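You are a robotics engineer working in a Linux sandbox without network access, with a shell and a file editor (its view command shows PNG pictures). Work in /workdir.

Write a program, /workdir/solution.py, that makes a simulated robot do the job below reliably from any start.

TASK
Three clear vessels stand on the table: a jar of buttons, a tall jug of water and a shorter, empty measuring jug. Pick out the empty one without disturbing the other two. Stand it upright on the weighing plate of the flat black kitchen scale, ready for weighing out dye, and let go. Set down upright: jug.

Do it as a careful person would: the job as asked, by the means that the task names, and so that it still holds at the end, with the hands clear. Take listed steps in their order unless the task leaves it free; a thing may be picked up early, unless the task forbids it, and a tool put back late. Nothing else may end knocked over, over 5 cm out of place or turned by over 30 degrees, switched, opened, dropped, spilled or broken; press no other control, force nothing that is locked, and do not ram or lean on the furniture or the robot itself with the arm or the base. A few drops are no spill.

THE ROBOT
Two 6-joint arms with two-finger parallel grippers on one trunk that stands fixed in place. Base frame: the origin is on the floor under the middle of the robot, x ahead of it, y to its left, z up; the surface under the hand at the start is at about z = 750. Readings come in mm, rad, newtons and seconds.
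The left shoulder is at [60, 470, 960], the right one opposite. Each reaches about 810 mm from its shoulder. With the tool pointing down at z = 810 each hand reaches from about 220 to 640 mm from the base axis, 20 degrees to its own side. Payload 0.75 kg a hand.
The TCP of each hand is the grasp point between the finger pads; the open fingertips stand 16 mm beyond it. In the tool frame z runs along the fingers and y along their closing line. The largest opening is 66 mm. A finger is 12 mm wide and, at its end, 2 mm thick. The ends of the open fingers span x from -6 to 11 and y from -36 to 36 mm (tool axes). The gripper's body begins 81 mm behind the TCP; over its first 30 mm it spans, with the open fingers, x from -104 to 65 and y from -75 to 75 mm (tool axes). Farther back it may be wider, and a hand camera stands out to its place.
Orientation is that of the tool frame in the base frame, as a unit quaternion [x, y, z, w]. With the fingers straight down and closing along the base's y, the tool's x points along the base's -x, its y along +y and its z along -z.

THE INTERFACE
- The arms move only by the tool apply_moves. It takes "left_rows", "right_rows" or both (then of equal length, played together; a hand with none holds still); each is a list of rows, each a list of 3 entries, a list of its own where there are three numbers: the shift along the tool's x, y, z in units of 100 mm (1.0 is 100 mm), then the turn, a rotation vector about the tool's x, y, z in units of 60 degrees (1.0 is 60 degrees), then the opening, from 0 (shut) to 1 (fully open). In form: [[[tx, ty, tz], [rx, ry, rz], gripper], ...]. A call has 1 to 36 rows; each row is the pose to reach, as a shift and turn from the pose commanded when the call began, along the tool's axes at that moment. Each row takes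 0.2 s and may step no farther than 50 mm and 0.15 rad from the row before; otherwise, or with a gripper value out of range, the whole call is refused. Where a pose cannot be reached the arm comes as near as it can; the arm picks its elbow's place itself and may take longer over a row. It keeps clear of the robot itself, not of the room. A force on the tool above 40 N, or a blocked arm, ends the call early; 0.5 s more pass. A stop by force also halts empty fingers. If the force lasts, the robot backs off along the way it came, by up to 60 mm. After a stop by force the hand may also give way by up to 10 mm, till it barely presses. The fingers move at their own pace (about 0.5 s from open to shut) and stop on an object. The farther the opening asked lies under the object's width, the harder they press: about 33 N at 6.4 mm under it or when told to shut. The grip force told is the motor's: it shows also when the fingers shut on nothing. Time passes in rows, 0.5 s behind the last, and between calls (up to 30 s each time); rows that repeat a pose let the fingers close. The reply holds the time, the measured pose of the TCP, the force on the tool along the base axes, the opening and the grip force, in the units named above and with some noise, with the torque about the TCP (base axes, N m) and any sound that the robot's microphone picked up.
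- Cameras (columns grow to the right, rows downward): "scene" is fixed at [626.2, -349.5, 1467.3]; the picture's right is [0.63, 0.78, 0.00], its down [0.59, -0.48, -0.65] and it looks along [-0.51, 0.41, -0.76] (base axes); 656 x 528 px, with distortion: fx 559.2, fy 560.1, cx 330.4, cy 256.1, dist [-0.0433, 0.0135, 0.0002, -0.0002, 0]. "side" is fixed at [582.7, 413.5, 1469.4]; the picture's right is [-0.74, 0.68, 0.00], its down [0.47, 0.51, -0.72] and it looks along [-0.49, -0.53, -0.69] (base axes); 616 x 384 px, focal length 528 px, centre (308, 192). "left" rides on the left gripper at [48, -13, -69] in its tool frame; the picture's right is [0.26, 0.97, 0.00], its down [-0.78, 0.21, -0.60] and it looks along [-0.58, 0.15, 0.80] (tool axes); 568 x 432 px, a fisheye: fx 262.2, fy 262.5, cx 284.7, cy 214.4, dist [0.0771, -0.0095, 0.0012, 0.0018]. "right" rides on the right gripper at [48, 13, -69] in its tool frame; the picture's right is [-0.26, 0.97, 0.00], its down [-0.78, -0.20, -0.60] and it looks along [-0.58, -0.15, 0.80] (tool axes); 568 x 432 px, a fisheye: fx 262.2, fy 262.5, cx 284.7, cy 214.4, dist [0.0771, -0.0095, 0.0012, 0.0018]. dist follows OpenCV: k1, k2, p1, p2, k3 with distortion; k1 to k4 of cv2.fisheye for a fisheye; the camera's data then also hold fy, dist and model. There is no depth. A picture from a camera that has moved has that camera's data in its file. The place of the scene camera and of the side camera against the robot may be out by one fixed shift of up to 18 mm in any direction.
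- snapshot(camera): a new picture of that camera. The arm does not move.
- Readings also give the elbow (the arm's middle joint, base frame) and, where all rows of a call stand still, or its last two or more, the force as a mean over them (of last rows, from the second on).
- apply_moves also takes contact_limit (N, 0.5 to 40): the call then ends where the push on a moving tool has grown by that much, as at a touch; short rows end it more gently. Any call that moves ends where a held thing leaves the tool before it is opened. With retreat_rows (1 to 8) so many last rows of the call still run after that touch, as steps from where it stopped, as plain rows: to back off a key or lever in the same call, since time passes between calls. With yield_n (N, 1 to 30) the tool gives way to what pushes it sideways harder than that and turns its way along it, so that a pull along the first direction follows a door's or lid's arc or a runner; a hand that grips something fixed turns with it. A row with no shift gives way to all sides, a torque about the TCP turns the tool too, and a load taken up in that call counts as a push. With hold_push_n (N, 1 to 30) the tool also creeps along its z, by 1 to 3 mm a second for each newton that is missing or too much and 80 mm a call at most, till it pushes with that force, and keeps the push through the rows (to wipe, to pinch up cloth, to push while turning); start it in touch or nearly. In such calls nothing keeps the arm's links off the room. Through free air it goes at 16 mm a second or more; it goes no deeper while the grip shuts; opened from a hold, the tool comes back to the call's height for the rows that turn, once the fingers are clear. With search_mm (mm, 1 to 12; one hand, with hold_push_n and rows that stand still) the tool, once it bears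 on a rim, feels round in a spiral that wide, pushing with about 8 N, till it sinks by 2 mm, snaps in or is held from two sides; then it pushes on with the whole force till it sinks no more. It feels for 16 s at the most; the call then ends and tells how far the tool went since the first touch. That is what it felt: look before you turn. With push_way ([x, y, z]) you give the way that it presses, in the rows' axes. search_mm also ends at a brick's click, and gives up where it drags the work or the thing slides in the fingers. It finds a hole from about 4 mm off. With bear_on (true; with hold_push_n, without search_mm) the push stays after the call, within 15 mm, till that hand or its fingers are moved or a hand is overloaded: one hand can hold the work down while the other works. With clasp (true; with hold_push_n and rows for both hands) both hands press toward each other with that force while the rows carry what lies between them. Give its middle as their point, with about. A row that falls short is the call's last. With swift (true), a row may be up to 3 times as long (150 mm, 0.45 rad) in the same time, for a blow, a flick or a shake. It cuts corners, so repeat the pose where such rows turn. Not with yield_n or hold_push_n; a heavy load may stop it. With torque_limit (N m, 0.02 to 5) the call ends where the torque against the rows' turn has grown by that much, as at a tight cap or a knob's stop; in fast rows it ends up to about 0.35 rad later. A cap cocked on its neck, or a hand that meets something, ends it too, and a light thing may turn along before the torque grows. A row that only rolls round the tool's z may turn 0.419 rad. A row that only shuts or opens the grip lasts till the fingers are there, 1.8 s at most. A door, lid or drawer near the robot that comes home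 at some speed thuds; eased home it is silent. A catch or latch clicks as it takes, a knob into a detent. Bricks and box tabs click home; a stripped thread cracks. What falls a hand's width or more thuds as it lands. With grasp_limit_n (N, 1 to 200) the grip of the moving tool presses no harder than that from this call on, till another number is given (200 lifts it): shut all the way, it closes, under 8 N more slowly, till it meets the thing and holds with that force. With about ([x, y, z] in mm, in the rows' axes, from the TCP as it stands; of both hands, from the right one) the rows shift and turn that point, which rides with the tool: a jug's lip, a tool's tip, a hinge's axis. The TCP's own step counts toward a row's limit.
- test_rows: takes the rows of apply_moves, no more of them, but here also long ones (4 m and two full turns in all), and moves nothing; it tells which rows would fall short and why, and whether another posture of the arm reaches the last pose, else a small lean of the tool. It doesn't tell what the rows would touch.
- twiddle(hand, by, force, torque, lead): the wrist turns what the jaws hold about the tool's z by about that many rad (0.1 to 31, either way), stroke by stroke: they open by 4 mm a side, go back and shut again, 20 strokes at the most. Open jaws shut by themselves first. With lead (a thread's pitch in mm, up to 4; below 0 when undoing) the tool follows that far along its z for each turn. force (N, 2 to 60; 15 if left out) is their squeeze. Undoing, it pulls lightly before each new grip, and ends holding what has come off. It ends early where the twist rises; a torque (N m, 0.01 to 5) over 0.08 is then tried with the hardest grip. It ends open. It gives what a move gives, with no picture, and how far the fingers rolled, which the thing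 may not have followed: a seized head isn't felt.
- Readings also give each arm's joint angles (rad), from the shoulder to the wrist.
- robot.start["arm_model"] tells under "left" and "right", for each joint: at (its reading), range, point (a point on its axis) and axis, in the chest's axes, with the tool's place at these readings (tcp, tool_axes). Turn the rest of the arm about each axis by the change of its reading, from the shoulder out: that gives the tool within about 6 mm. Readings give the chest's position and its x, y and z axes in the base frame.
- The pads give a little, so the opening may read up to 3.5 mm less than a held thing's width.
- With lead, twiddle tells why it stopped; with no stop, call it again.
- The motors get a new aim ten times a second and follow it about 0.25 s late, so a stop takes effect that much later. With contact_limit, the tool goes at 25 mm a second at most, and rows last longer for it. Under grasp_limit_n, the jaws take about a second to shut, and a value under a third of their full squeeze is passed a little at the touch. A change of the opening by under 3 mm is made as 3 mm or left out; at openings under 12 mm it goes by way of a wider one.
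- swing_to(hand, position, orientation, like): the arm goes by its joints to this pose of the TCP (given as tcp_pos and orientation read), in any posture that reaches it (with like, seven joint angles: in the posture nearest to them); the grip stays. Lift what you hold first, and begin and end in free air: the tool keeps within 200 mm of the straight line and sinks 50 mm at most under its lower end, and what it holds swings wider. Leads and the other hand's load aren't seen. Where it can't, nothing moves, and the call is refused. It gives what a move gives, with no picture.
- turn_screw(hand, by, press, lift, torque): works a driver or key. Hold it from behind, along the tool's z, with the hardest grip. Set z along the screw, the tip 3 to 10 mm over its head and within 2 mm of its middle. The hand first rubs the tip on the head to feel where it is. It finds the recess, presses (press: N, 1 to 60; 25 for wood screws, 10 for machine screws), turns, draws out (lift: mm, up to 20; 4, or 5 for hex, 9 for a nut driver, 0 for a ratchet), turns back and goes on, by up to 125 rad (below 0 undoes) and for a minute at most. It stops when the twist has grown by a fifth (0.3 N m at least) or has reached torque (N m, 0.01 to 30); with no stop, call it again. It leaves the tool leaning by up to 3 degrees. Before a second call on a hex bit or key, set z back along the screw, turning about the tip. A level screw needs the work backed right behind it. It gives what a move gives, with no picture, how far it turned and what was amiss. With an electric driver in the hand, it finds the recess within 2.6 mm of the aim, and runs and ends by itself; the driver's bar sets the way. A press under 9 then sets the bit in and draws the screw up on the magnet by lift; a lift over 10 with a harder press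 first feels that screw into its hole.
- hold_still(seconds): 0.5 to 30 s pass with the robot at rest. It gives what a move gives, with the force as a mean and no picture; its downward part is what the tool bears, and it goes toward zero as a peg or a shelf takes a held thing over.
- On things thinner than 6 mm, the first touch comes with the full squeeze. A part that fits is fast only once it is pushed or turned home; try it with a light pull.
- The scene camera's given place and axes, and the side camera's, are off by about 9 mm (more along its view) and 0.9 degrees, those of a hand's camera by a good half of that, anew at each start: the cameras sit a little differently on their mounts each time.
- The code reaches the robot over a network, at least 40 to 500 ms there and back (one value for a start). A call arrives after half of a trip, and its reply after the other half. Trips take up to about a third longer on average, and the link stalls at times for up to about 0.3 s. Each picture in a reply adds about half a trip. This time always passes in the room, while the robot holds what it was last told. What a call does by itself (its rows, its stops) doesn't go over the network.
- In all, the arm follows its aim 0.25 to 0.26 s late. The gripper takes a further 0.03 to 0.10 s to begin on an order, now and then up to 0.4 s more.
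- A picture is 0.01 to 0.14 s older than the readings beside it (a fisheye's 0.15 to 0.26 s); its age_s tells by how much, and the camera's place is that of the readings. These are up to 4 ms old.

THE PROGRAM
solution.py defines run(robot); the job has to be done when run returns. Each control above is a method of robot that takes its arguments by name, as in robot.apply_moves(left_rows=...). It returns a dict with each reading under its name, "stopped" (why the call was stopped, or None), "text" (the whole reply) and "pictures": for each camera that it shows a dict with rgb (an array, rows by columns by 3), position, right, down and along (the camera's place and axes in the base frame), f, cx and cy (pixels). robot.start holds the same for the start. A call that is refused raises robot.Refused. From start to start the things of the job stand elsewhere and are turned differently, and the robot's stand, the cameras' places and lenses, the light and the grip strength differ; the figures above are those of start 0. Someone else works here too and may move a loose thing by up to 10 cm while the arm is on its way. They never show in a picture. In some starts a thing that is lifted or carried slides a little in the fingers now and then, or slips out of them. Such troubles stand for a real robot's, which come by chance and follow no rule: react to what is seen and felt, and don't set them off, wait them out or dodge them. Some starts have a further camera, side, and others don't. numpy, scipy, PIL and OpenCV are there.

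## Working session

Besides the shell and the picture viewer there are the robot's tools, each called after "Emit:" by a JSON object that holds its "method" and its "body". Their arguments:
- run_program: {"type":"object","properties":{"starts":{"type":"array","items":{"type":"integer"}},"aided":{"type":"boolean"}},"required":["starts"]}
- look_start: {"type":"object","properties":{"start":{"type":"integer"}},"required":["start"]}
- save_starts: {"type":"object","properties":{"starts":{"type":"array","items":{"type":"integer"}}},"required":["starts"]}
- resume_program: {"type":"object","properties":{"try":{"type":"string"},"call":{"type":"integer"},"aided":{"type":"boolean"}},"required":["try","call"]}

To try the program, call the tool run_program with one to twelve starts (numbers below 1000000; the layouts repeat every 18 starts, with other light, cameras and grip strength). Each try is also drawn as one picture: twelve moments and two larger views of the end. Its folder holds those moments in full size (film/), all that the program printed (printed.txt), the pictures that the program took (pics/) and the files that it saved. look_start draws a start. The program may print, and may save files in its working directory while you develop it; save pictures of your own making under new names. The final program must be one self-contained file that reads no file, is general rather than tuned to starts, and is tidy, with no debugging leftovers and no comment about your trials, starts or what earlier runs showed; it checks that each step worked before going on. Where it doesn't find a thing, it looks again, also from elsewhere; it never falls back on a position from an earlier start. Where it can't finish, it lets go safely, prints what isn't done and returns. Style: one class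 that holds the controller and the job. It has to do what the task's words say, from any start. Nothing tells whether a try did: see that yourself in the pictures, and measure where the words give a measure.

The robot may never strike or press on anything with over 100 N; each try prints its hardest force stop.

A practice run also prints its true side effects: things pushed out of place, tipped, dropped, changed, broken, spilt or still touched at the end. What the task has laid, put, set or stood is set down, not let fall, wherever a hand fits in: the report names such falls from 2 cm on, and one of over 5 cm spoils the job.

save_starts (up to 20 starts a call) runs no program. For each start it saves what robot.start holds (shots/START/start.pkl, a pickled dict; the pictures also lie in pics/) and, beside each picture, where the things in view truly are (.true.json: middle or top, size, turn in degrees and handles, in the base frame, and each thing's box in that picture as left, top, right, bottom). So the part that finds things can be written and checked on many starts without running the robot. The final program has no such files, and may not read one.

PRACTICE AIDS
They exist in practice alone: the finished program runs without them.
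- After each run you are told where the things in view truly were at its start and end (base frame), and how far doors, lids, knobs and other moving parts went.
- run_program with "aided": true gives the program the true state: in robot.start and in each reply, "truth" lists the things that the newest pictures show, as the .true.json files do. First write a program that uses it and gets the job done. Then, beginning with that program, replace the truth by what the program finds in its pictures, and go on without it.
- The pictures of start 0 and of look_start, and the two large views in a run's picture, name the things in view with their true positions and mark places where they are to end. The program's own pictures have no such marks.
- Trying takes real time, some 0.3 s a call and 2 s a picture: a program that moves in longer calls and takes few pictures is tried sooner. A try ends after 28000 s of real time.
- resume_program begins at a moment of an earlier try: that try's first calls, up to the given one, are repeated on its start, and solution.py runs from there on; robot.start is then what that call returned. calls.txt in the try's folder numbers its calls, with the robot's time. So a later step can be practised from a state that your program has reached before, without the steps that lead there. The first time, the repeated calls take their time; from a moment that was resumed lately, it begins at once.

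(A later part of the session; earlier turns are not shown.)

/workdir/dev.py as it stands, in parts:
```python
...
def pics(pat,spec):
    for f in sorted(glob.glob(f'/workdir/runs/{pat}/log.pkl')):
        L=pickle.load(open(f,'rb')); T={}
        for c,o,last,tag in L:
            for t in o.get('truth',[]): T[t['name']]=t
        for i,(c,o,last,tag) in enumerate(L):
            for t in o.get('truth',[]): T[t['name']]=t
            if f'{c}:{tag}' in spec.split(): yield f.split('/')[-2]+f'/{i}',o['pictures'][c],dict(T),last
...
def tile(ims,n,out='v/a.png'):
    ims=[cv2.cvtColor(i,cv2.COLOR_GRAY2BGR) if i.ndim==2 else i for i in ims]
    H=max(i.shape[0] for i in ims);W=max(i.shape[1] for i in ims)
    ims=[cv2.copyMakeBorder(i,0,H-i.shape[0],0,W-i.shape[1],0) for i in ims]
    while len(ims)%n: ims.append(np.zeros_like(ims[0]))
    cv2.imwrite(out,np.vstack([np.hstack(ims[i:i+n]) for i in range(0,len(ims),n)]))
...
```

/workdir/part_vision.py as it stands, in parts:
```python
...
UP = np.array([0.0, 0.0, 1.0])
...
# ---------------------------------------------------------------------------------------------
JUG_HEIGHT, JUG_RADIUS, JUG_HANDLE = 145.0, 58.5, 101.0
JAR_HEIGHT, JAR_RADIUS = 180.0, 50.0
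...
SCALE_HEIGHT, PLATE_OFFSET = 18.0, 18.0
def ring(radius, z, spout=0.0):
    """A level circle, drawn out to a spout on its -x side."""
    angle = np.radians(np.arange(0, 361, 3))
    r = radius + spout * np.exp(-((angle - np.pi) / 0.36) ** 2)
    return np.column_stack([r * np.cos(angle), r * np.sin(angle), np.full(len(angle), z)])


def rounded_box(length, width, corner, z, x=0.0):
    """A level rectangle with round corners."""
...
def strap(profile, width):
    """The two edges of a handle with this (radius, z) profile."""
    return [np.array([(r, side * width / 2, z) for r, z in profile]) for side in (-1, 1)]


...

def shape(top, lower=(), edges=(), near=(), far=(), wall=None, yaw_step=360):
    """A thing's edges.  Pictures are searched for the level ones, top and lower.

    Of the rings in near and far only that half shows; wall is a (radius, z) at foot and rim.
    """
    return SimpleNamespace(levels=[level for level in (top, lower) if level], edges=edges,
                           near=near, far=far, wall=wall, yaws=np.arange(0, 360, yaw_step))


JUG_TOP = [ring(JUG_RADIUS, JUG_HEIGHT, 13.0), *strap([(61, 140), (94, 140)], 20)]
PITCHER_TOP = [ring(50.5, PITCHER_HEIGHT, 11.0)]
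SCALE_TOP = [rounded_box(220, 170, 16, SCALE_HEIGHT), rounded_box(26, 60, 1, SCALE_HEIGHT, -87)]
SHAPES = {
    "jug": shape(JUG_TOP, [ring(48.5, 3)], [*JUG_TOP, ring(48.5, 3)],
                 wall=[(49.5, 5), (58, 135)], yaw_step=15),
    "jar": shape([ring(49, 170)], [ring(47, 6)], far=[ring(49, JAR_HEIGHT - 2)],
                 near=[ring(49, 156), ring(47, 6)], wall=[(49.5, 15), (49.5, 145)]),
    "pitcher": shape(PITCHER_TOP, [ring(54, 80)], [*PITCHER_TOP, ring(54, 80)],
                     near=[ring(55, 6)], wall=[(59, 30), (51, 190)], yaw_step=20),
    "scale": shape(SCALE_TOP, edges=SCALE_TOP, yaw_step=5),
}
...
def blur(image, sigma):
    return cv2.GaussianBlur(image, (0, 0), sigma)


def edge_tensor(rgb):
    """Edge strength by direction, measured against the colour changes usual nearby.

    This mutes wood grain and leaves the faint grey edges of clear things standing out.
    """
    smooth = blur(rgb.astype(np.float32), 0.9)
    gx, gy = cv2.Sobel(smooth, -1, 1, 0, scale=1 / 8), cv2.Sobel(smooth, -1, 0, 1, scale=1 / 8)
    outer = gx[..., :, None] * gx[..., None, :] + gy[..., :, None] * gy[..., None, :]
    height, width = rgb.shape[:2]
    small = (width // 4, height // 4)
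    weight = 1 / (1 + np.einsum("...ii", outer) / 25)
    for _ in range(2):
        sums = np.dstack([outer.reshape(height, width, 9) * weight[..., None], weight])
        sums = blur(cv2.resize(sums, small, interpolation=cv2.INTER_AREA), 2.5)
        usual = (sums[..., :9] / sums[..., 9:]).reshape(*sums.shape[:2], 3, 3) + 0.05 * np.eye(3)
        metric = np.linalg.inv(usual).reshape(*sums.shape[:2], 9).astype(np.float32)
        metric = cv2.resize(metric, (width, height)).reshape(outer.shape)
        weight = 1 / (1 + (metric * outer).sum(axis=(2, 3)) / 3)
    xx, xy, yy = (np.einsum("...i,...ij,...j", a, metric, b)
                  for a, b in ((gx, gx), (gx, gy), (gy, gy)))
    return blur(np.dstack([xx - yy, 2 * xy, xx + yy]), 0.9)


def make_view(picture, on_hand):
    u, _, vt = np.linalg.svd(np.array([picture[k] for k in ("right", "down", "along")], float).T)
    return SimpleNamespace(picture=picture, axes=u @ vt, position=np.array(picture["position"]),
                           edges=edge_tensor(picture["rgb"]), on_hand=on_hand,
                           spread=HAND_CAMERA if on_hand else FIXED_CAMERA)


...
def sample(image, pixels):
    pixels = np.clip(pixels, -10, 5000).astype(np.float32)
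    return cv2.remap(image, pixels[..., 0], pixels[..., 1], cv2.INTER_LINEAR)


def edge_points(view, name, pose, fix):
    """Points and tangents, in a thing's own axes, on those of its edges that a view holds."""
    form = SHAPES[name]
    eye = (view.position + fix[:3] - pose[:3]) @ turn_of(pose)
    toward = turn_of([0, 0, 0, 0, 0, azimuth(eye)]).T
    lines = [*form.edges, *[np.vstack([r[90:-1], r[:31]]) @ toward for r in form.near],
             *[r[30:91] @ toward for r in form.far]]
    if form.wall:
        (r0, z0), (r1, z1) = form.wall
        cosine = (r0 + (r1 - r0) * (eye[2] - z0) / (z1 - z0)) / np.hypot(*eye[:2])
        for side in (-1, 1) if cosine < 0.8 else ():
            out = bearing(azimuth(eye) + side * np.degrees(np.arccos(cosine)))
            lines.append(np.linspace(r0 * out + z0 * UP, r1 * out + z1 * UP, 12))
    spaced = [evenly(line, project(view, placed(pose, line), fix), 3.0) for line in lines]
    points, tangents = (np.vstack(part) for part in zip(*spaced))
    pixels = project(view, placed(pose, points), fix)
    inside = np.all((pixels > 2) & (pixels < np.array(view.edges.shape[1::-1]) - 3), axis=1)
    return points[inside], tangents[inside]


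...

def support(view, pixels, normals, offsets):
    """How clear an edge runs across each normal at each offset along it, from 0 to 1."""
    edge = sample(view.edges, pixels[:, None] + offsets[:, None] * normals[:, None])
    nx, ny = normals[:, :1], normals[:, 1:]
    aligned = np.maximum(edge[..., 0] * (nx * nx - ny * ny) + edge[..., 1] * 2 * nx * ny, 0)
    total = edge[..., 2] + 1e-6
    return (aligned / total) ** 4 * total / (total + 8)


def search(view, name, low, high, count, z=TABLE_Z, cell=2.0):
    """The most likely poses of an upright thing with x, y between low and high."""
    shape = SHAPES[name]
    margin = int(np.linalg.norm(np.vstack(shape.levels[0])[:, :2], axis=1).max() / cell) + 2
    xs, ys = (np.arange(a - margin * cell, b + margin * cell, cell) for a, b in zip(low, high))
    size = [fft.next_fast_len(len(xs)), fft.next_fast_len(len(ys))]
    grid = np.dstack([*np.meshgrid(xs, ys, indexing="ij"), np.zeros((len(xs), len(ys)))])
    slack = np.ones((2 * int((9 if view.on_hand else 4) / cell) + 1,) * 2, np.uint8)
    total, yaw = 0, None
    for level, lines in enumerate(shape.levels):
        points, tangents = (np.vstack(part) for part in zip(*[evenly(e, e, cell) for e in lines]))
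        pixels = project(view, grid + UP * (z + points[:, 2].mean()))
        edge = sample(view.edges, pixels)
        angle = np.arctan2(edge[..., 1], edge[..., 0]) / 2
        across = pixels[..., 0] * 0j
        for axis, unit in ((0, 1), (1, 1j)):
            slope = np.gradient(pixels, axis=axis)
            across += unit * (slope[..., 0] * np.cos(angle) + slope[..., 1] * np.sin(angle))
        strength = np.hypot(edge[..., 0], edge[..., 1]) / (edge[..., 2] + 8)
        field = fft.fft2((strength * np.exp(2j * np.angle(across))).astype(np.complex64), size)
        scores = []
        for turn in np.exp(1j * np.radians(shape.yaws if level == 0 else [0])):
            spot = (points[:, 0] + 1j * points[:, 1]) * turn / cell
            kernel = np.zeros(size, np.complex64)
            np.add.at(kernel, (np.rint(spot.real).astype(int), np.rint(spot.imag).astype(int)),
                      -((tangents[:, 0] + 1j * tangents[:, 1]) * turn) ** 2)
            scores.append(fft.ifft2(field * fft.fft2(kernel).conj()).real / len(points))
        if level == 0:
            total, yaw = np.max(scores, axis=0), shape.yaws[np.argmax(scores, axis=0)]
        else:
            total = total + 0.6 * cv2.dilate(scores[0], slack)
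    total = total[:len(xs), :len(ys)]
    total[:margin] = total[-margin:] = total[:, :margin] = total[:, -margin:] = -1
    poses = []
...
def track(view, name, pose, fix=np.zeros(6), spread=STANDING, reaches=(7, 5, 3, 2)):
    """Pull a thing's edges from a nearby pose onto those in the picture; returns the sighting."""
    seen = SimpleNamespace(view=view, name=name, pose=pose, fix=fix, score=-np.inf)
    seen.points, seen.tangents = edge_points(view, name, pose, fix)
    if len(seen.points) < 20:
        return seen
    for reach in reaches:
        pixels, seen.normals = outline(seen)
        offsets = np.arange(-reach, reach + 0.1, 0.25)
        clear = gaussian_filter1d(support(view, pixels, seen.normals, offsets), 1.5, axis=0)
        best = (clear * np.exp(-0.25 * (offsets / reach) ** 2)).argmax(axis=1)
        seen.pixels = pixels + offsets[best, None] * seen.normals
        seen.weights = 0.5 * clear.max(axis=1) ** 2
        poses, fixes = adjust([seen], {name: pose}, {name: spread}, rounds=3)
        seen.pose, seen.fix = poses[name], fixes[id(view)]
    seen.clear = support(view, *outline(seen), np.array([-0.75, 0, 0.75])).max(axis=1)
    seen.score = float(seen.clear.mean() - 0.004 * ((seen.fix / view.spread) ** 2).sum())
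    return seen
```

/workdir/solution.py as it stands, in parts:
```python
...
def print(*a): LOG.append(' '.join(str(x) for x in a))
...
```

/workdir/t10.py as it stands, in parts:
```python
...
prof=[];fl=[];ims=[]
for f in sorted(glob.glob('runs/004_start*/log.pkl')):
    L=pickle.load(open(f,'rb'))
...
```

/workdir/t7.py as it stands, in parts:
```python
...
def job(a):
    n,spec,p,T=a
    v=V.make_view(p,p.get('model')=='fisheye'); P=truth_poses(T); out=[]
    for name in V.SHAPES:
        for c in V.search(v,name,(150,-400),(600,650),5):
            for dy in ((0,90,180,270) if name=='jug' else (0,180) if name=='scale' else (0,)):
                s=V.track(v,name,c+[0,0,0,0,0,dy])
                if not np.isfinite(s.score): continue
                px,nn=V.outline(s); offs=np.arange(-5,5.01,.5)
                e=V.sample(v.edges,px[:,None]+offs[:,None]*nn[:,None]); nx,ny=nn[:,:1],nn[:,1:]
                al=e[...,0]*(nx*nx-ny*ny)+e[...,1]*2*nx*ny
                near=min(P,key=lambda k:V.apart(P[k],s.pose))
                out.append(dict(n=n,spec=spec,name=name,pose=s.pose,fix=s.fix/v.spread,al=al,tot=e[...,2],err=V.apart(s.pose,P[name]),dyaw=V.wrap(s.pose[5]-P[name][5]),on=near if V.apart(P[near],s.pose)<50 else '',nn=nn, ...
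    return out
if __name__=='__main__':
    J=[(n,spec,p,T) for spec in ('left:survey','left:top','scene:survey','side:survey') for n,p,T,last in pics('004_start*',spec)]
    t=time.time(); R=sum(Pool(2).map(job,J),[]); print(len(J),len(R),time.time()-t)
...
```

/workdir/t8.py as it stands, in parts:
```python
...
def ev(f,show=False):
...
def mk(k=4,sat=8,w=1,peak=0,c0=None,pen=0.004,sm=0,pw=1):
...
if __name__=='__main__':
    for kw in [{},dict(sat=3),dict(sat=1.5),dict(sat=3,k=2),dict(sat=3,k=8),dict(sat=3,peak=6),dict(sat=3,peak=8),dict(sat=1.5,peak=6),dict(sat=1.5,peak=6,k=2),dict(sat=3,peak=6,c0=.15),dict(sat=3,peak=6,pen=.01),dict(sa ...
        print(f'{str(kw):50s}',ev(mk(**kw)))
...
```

```bash
cd /workdir && python3 - <<'EOF'
s=open('part_vision.py').read()
s=s.replace("/ 0.36) ** 2)","/ 0.32) ** 2)").replace("145.0, 58.5, 101.0","145.0, 59.7, 101.0").replace("JUG_HEIGHT, 13.0","JUG_HEIGHT, 11.0").replace("ring(48.5, 3)","ring(48.4, 3)")
s=s.replace('''    return [np.array([(r, side * width / 2, z) for r, z in profile]) for side in (-1, 1)]''','''    return [np.array([(r, side * width / 2, z) for r, z in profile[::-side]]) for side in (-1, 1)]''')
s=s.replace("rounded_box(26, 60, 1, SCALE_HEIGHT, -87)]","rounded_box(26, 60, 1, SCALE_HEIGHT, -87)[::-1]]")
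s=s.replace('''wall=None, yaw_step=360):''','''wall=None, yaw_step=360, look="pale"):''').replace("wall=wall, yaws","wall=wall, look=look, yaws").replace("edges=SCALE_TOP, yaw_step=5","edges=SCALE_TOP, yaw_step=5, look=\"dark\"")
a=s.index('def edge_tensor'); b=s.index('def make_view')
s=s[:a]+'''def edge_fields(rgb):
    """Gradients of how pale and how dark a picture is, in units of what is usual nearby.

    Paleness is measured against the colour changes all around.  That mutes wood grain and
    leaves the faint grey edges of clear things standing out.
    """
    smooth = blur(rgb.astype(np.float32), 0.9)
    slope = np.stack([cv2.Sobel(smooth, -1, k, 1 - k, scale=1 / 8) for k in (1, 0)], axis=2)
    outer = np.einsum("...ki,...kj", slope, slope)
    height, width = rgb.shape[:2]
    small = (width // 4, height // 4)
    weight = 1 / (1 + np.einsum("...ii", outer) / 25)
    for _ in range(2):
        sums = np.dstack([outer.reshape(height, width, 9) * weight[..., None], weight])
        sums = blur(cv2.resize(sums, small, interpolation=cv2.INTER_AREA), 2.5)
        usual = (sums[..., :9] / sums[..., 9:]).reshape(*sums.shape[:2], 3, 3) + 0.05 * np.eye(3)
        metric = np.linalg.inv(usual).reshape(*sums.shape[:2], 9).astype(np.float32)
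        metric = cv2.resize(metric, (width, height)).reshape(outer.shape)
        weight = 1 / (1 + (metric * outer).sum(axis=(2, 3)) / 3)
    tint = np.array(TINT, np.float32)
    mix = metric @ tint
    pale = np.einsum("...ki,...i", slope, mix) / np.sqrt(mix @ tint)[..., None]
    dark = -slope.mean(axis=3) / (0.04 * smooth.mean(axis=2) + 1)[..., None]
    return {"pale": blur(pale, 0.5), "dark": dark}


'''+s[b:]
s=s.replace('UP = np','TINT = (0.3, 0.6, 1.0)\nUP = np')
s=s.replace('edges=edge_tensor(picture["rgb"])','edges=edge_fields(picture["rgb"])').replace("view.edges.shape[1::-1]",'view.picture["rgb"].shape[1::-1]')
s=s.replace("lines.append(np.linspace(r0 * out + z0 * UP, r1 * out + z1 * UP, 12))","lines.append(np.linspace(r0 * out + z0 * UP, r1 * out + z1 * UP, 12)[::side])")
a=s.index('def support'); b=s.index('def search')
s=s[:a]+'''def support(seen, pixels, normals, offsets):
    """How clear an edge runs across each normal at each offset along it, from 0 to 1."""
    field = seen.view.edges[SHAPES[seen.name].look]
    slope = sample(field, pixels[:, None] + offsets[:, None] * normals[:, None])
    size = np.linalg.norm(slope, axis=2) + 1e-6
    aligned = np.maximum((slope * normals[:, None]).sum(axis=2), 0) / size
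    return aligned ** 8 * size / (size + 2)


'''+s[b:]
s=s.replace("support(view, pixels, seen.normals","support(seen, pixels, seen.normals").replace("support(view, *outline","support(seen, *outline")
a=s.index('        edge = sample(view.edges, pixels)'); b=s.index('        scores = []')
s=s[:a]+'''        slope = sample(view.edges[shape.look], pixels)
        size = np.linalg.norm(slope, axis=2)
        inward = sum(unit * (np.gradient(pixels, axis=axis) * slope).sum(axis=2)
                     for axis, unit in ((0, 1), (1, 1j)))
        field = size / (size + 2) * np.exp(1j * np.angle(inward))
        field = fft.fft2(field.astype(np.complex64), padded)
'''+s[b:]
s=s.replace("size = [fft.next_fast_len","padded = [fft.next_fast_len").replace("np.zeros(size, np.complex64)","np.zeros(padded, np.complex64)").replace("-((tangents[:, 0] + 1j * tangents[:, 1]) * turn) ** 2)","(1j * tangents[:, 0] - tangents[:, 1]) * turn)")
open('part_vision.py','w').write(s)
t=open('t7.py').read()
t=t.replace("e=V.sample(v.edges,","e=V.sample(v.edges[V.SHAPES[name].look],").replace("al=e[...,0]*(nx*nx-ny*ny)+e[...,1]*2*nx*ny","al=e[...,0]*nx+e[...,1]*ny").replace("tot=e[...,2]","tot=np.linalg.norm(e,axis=2)")
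open('t7.py','w').write(t)
t=open('t8.py').read()
a=t.index("    for kw in")
t=t[:a]+'''    for kw in [dict(k=8,sat=2),dict(k=4,sat=2),dict(k=16,sat=2),dict(k=8,sat=1),dict(k=8,sat=.5),dict(k=8,sat=1,peak=6),dict(k=8,sat=1,peak=4),dict(k=8,sat=1,peak=6,pw=.5),dict(k=8,sat=1,peak=6,c0=.15),dict(k=8,sat=1,peak=6,pen=.01)]:
        print(f'{str(kw):50s}',ev(mk(**kw)))
    ev(mk(k=8,sat=1,peak=6),True)
'''
open('t8.py','w').write(t)
EOF
OMP_NUM_THREADS=1 python3 t7.py; python3 t8.py
```

```text
40 1600 40.733659505844116
{'k': 8, 'sat': 2}                                 | jug auc 0.834 >max 13/35 yaw 31 | jar auc 0.959 >max 16/30 yaw 25 | pit auc 0.807 >max 0/11 yaw 4 | sca auc 0.988 >max 33/38 yaw 37 
{'k': 4, 'sat': 2}                                 | jug auc 0.829 >max 13/35 yaw 32 | jar auc 0.954 >max 16/30 yaw 25 | pit auc 0.783 >max 0/11 yaw 4 | sca auc 0.985 >max 33/38 yaw 37 
{'k': 16, 'sat': 2}                                | jug auc 0.833 >max 14/35 yaw 31 | jar auc 0.959 >max 16/30 yaw 25 | pit auc 0.802 >max 0/11 yaw 4 | sca auc 0.988 >max 33/38 yaw 37 
{'k': 8, 'sat': 1}                                 | jug auc 0.866 >max 19/35 yaw 32 | jar auc 0.956 >max 16/30 yaw 25 | pit auc 0.832 >max 1/11 yaw 4 | sca auc 0.990 >max 33/38 yaw 36 
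{'k': 8, 'sat': 0.5}                               | jug auc 0.877 >max 21/35 yaw 32 | jar auc 0.948 >max 13/30 yaw 25 | pit auc 0.814 >max 4/11 yaw 4 | sca auc 0.989 >max 33/38 yaw 36 
{'k': 8, 'sat': 1, 'peak': 6}                      | jug auc 0.894 >max 20/35 yaw 31 | jar auc 0.961 >max 23/30 yaw 25 | pit auc 0.818 >max 0/11 yaw 4 | sca auc 0.989 >max 34/38 yaw 36 
{'k': 8, 'sat': 1, 'peak': 4}                      | jug auc 0.930 >max 22/35 yaw 30 | jar auc 0.948 >max 24/30 yaw 25 | pit auc 0.797 >max 0/11 yaw 4 | sca auc 0.985 >max 34/38 yaw 36 
{'k': 8, 'sat': 1, 'peak': 6, 'pw': 0.5}           | jug auc 0.914 >max 23/35 yaw 30 | jar auc 0.939 >max 15/30 yaw 25 | pit auc 0.834 >max 3/11 yaw 4 | sca auc 0.988 >max 34/38 yaw 36 
{'k': 8, 'sat': 1, 'peak': 6, 'c0': 0.15}          | jug auc 0.887 >max 19/35 yaw 31 | jar auc 0.969 >max 23/30 yaw 25 | pit auc 0.830 >max 0/11 yaw 4 | sca auc 0.984 >max 34/38 yaw 36 
{'k': 8, 'sat': 1, 'peak': 6, 'pen': 0.01}         | jug auc 0.919 >max 20/35 yaw 30 | jar auc 0.960 >max 24/30 yaw 25 | pit auc 0.802 >max 0/11 yaw 4 | sca auc 0.989 >max 34/38 yaw 36 
jug true [0.21 0.27 0.33 0.46 0.66] false [0.21 0.38 0.41] on other [0.24 0.35 0.4 ]
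jar true [0.2  0.25 0.34 0.4  0.7 ] false [0.19 0.27 0.32] on other [0.26 0.39 0.43]
pitcher true [0.12 0.19 0.22 0.31 0.35] false [0.17 0.27 0.36] on other [0.31 0.38 0.48]
scale true [0.37 0.46 0.54 0.58 0.78] false [0.29 0.4  0.47] on other [0.35 0.48 0.6 ]
```

```bash
cd /workdir && cat > t11.py <<'EOF'
from dev import *
from t8 import *
import sys
name=sys.argv[1]
f=mk(k=8,sat=1,peak=6)
PIC={(n,spec):p for spec in ('left:survey','left:top','scene:survey','side:survey') for n,p,T,last in pics('004_start*',spec)}
G=[];B=[]
for key in PIC:
    C=[r for r in R if (r['n'],r['spec'])==key and r['name']==name]
    for r in C: r['s']=f(r)
    g=[r for r in C if r['err']<40]; b=[r for r in C if r['err']>=40]
    if g: G.append(max(g,key=lambda r:r['s']))
    if b: B.append(max(b,key=lambda r:r['s']))
G.sort(key=lambda r:r['s']); B.sort(key=lambda r:-r['s'])
ims=[]
for r in G[:6]+G[len(G)//2-3:len(G)//2+3]+B[:12]:
    p=PIC[r['n'],r['spec']]; px=r['px']; c=(px.max(0)+px.min(0))/2; k=300/(np.ptp(px,axis=0).max()+20)
    M=np.array([[k,0,160-k*c[0]],[0,k,160-k*c[1]]]); im=cv2.warpAffine(p['rgb'][:,:,::-1].copy(),M,(320,320),flags=cv2.INTER_CUBIC)
    al=np.maximum(r['al'],0);t=r['tot']+1e-6; cl=((al/t)**8*t/(t+1))[:,9:12].max(1)
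    for q,v in zip(px,cl): cv2.circle(im,tuple(np.rint(M@np.r_[q,1]).astype(int).tolist()),1,(0,200,0) if v>.4 else (255,0,0),-1)
    cv2.putText(im,f"{r['n'][9:]} {r['spec']} {r['s']:.2f} e{r['err']:.0f} y{r['dyaw']:.0f}",(2,14),0,.45,(255,0,255),1); ims.append(im)
tile(ims,6)
EOF
python3 t11.py jug
```

```text
(no output)
```

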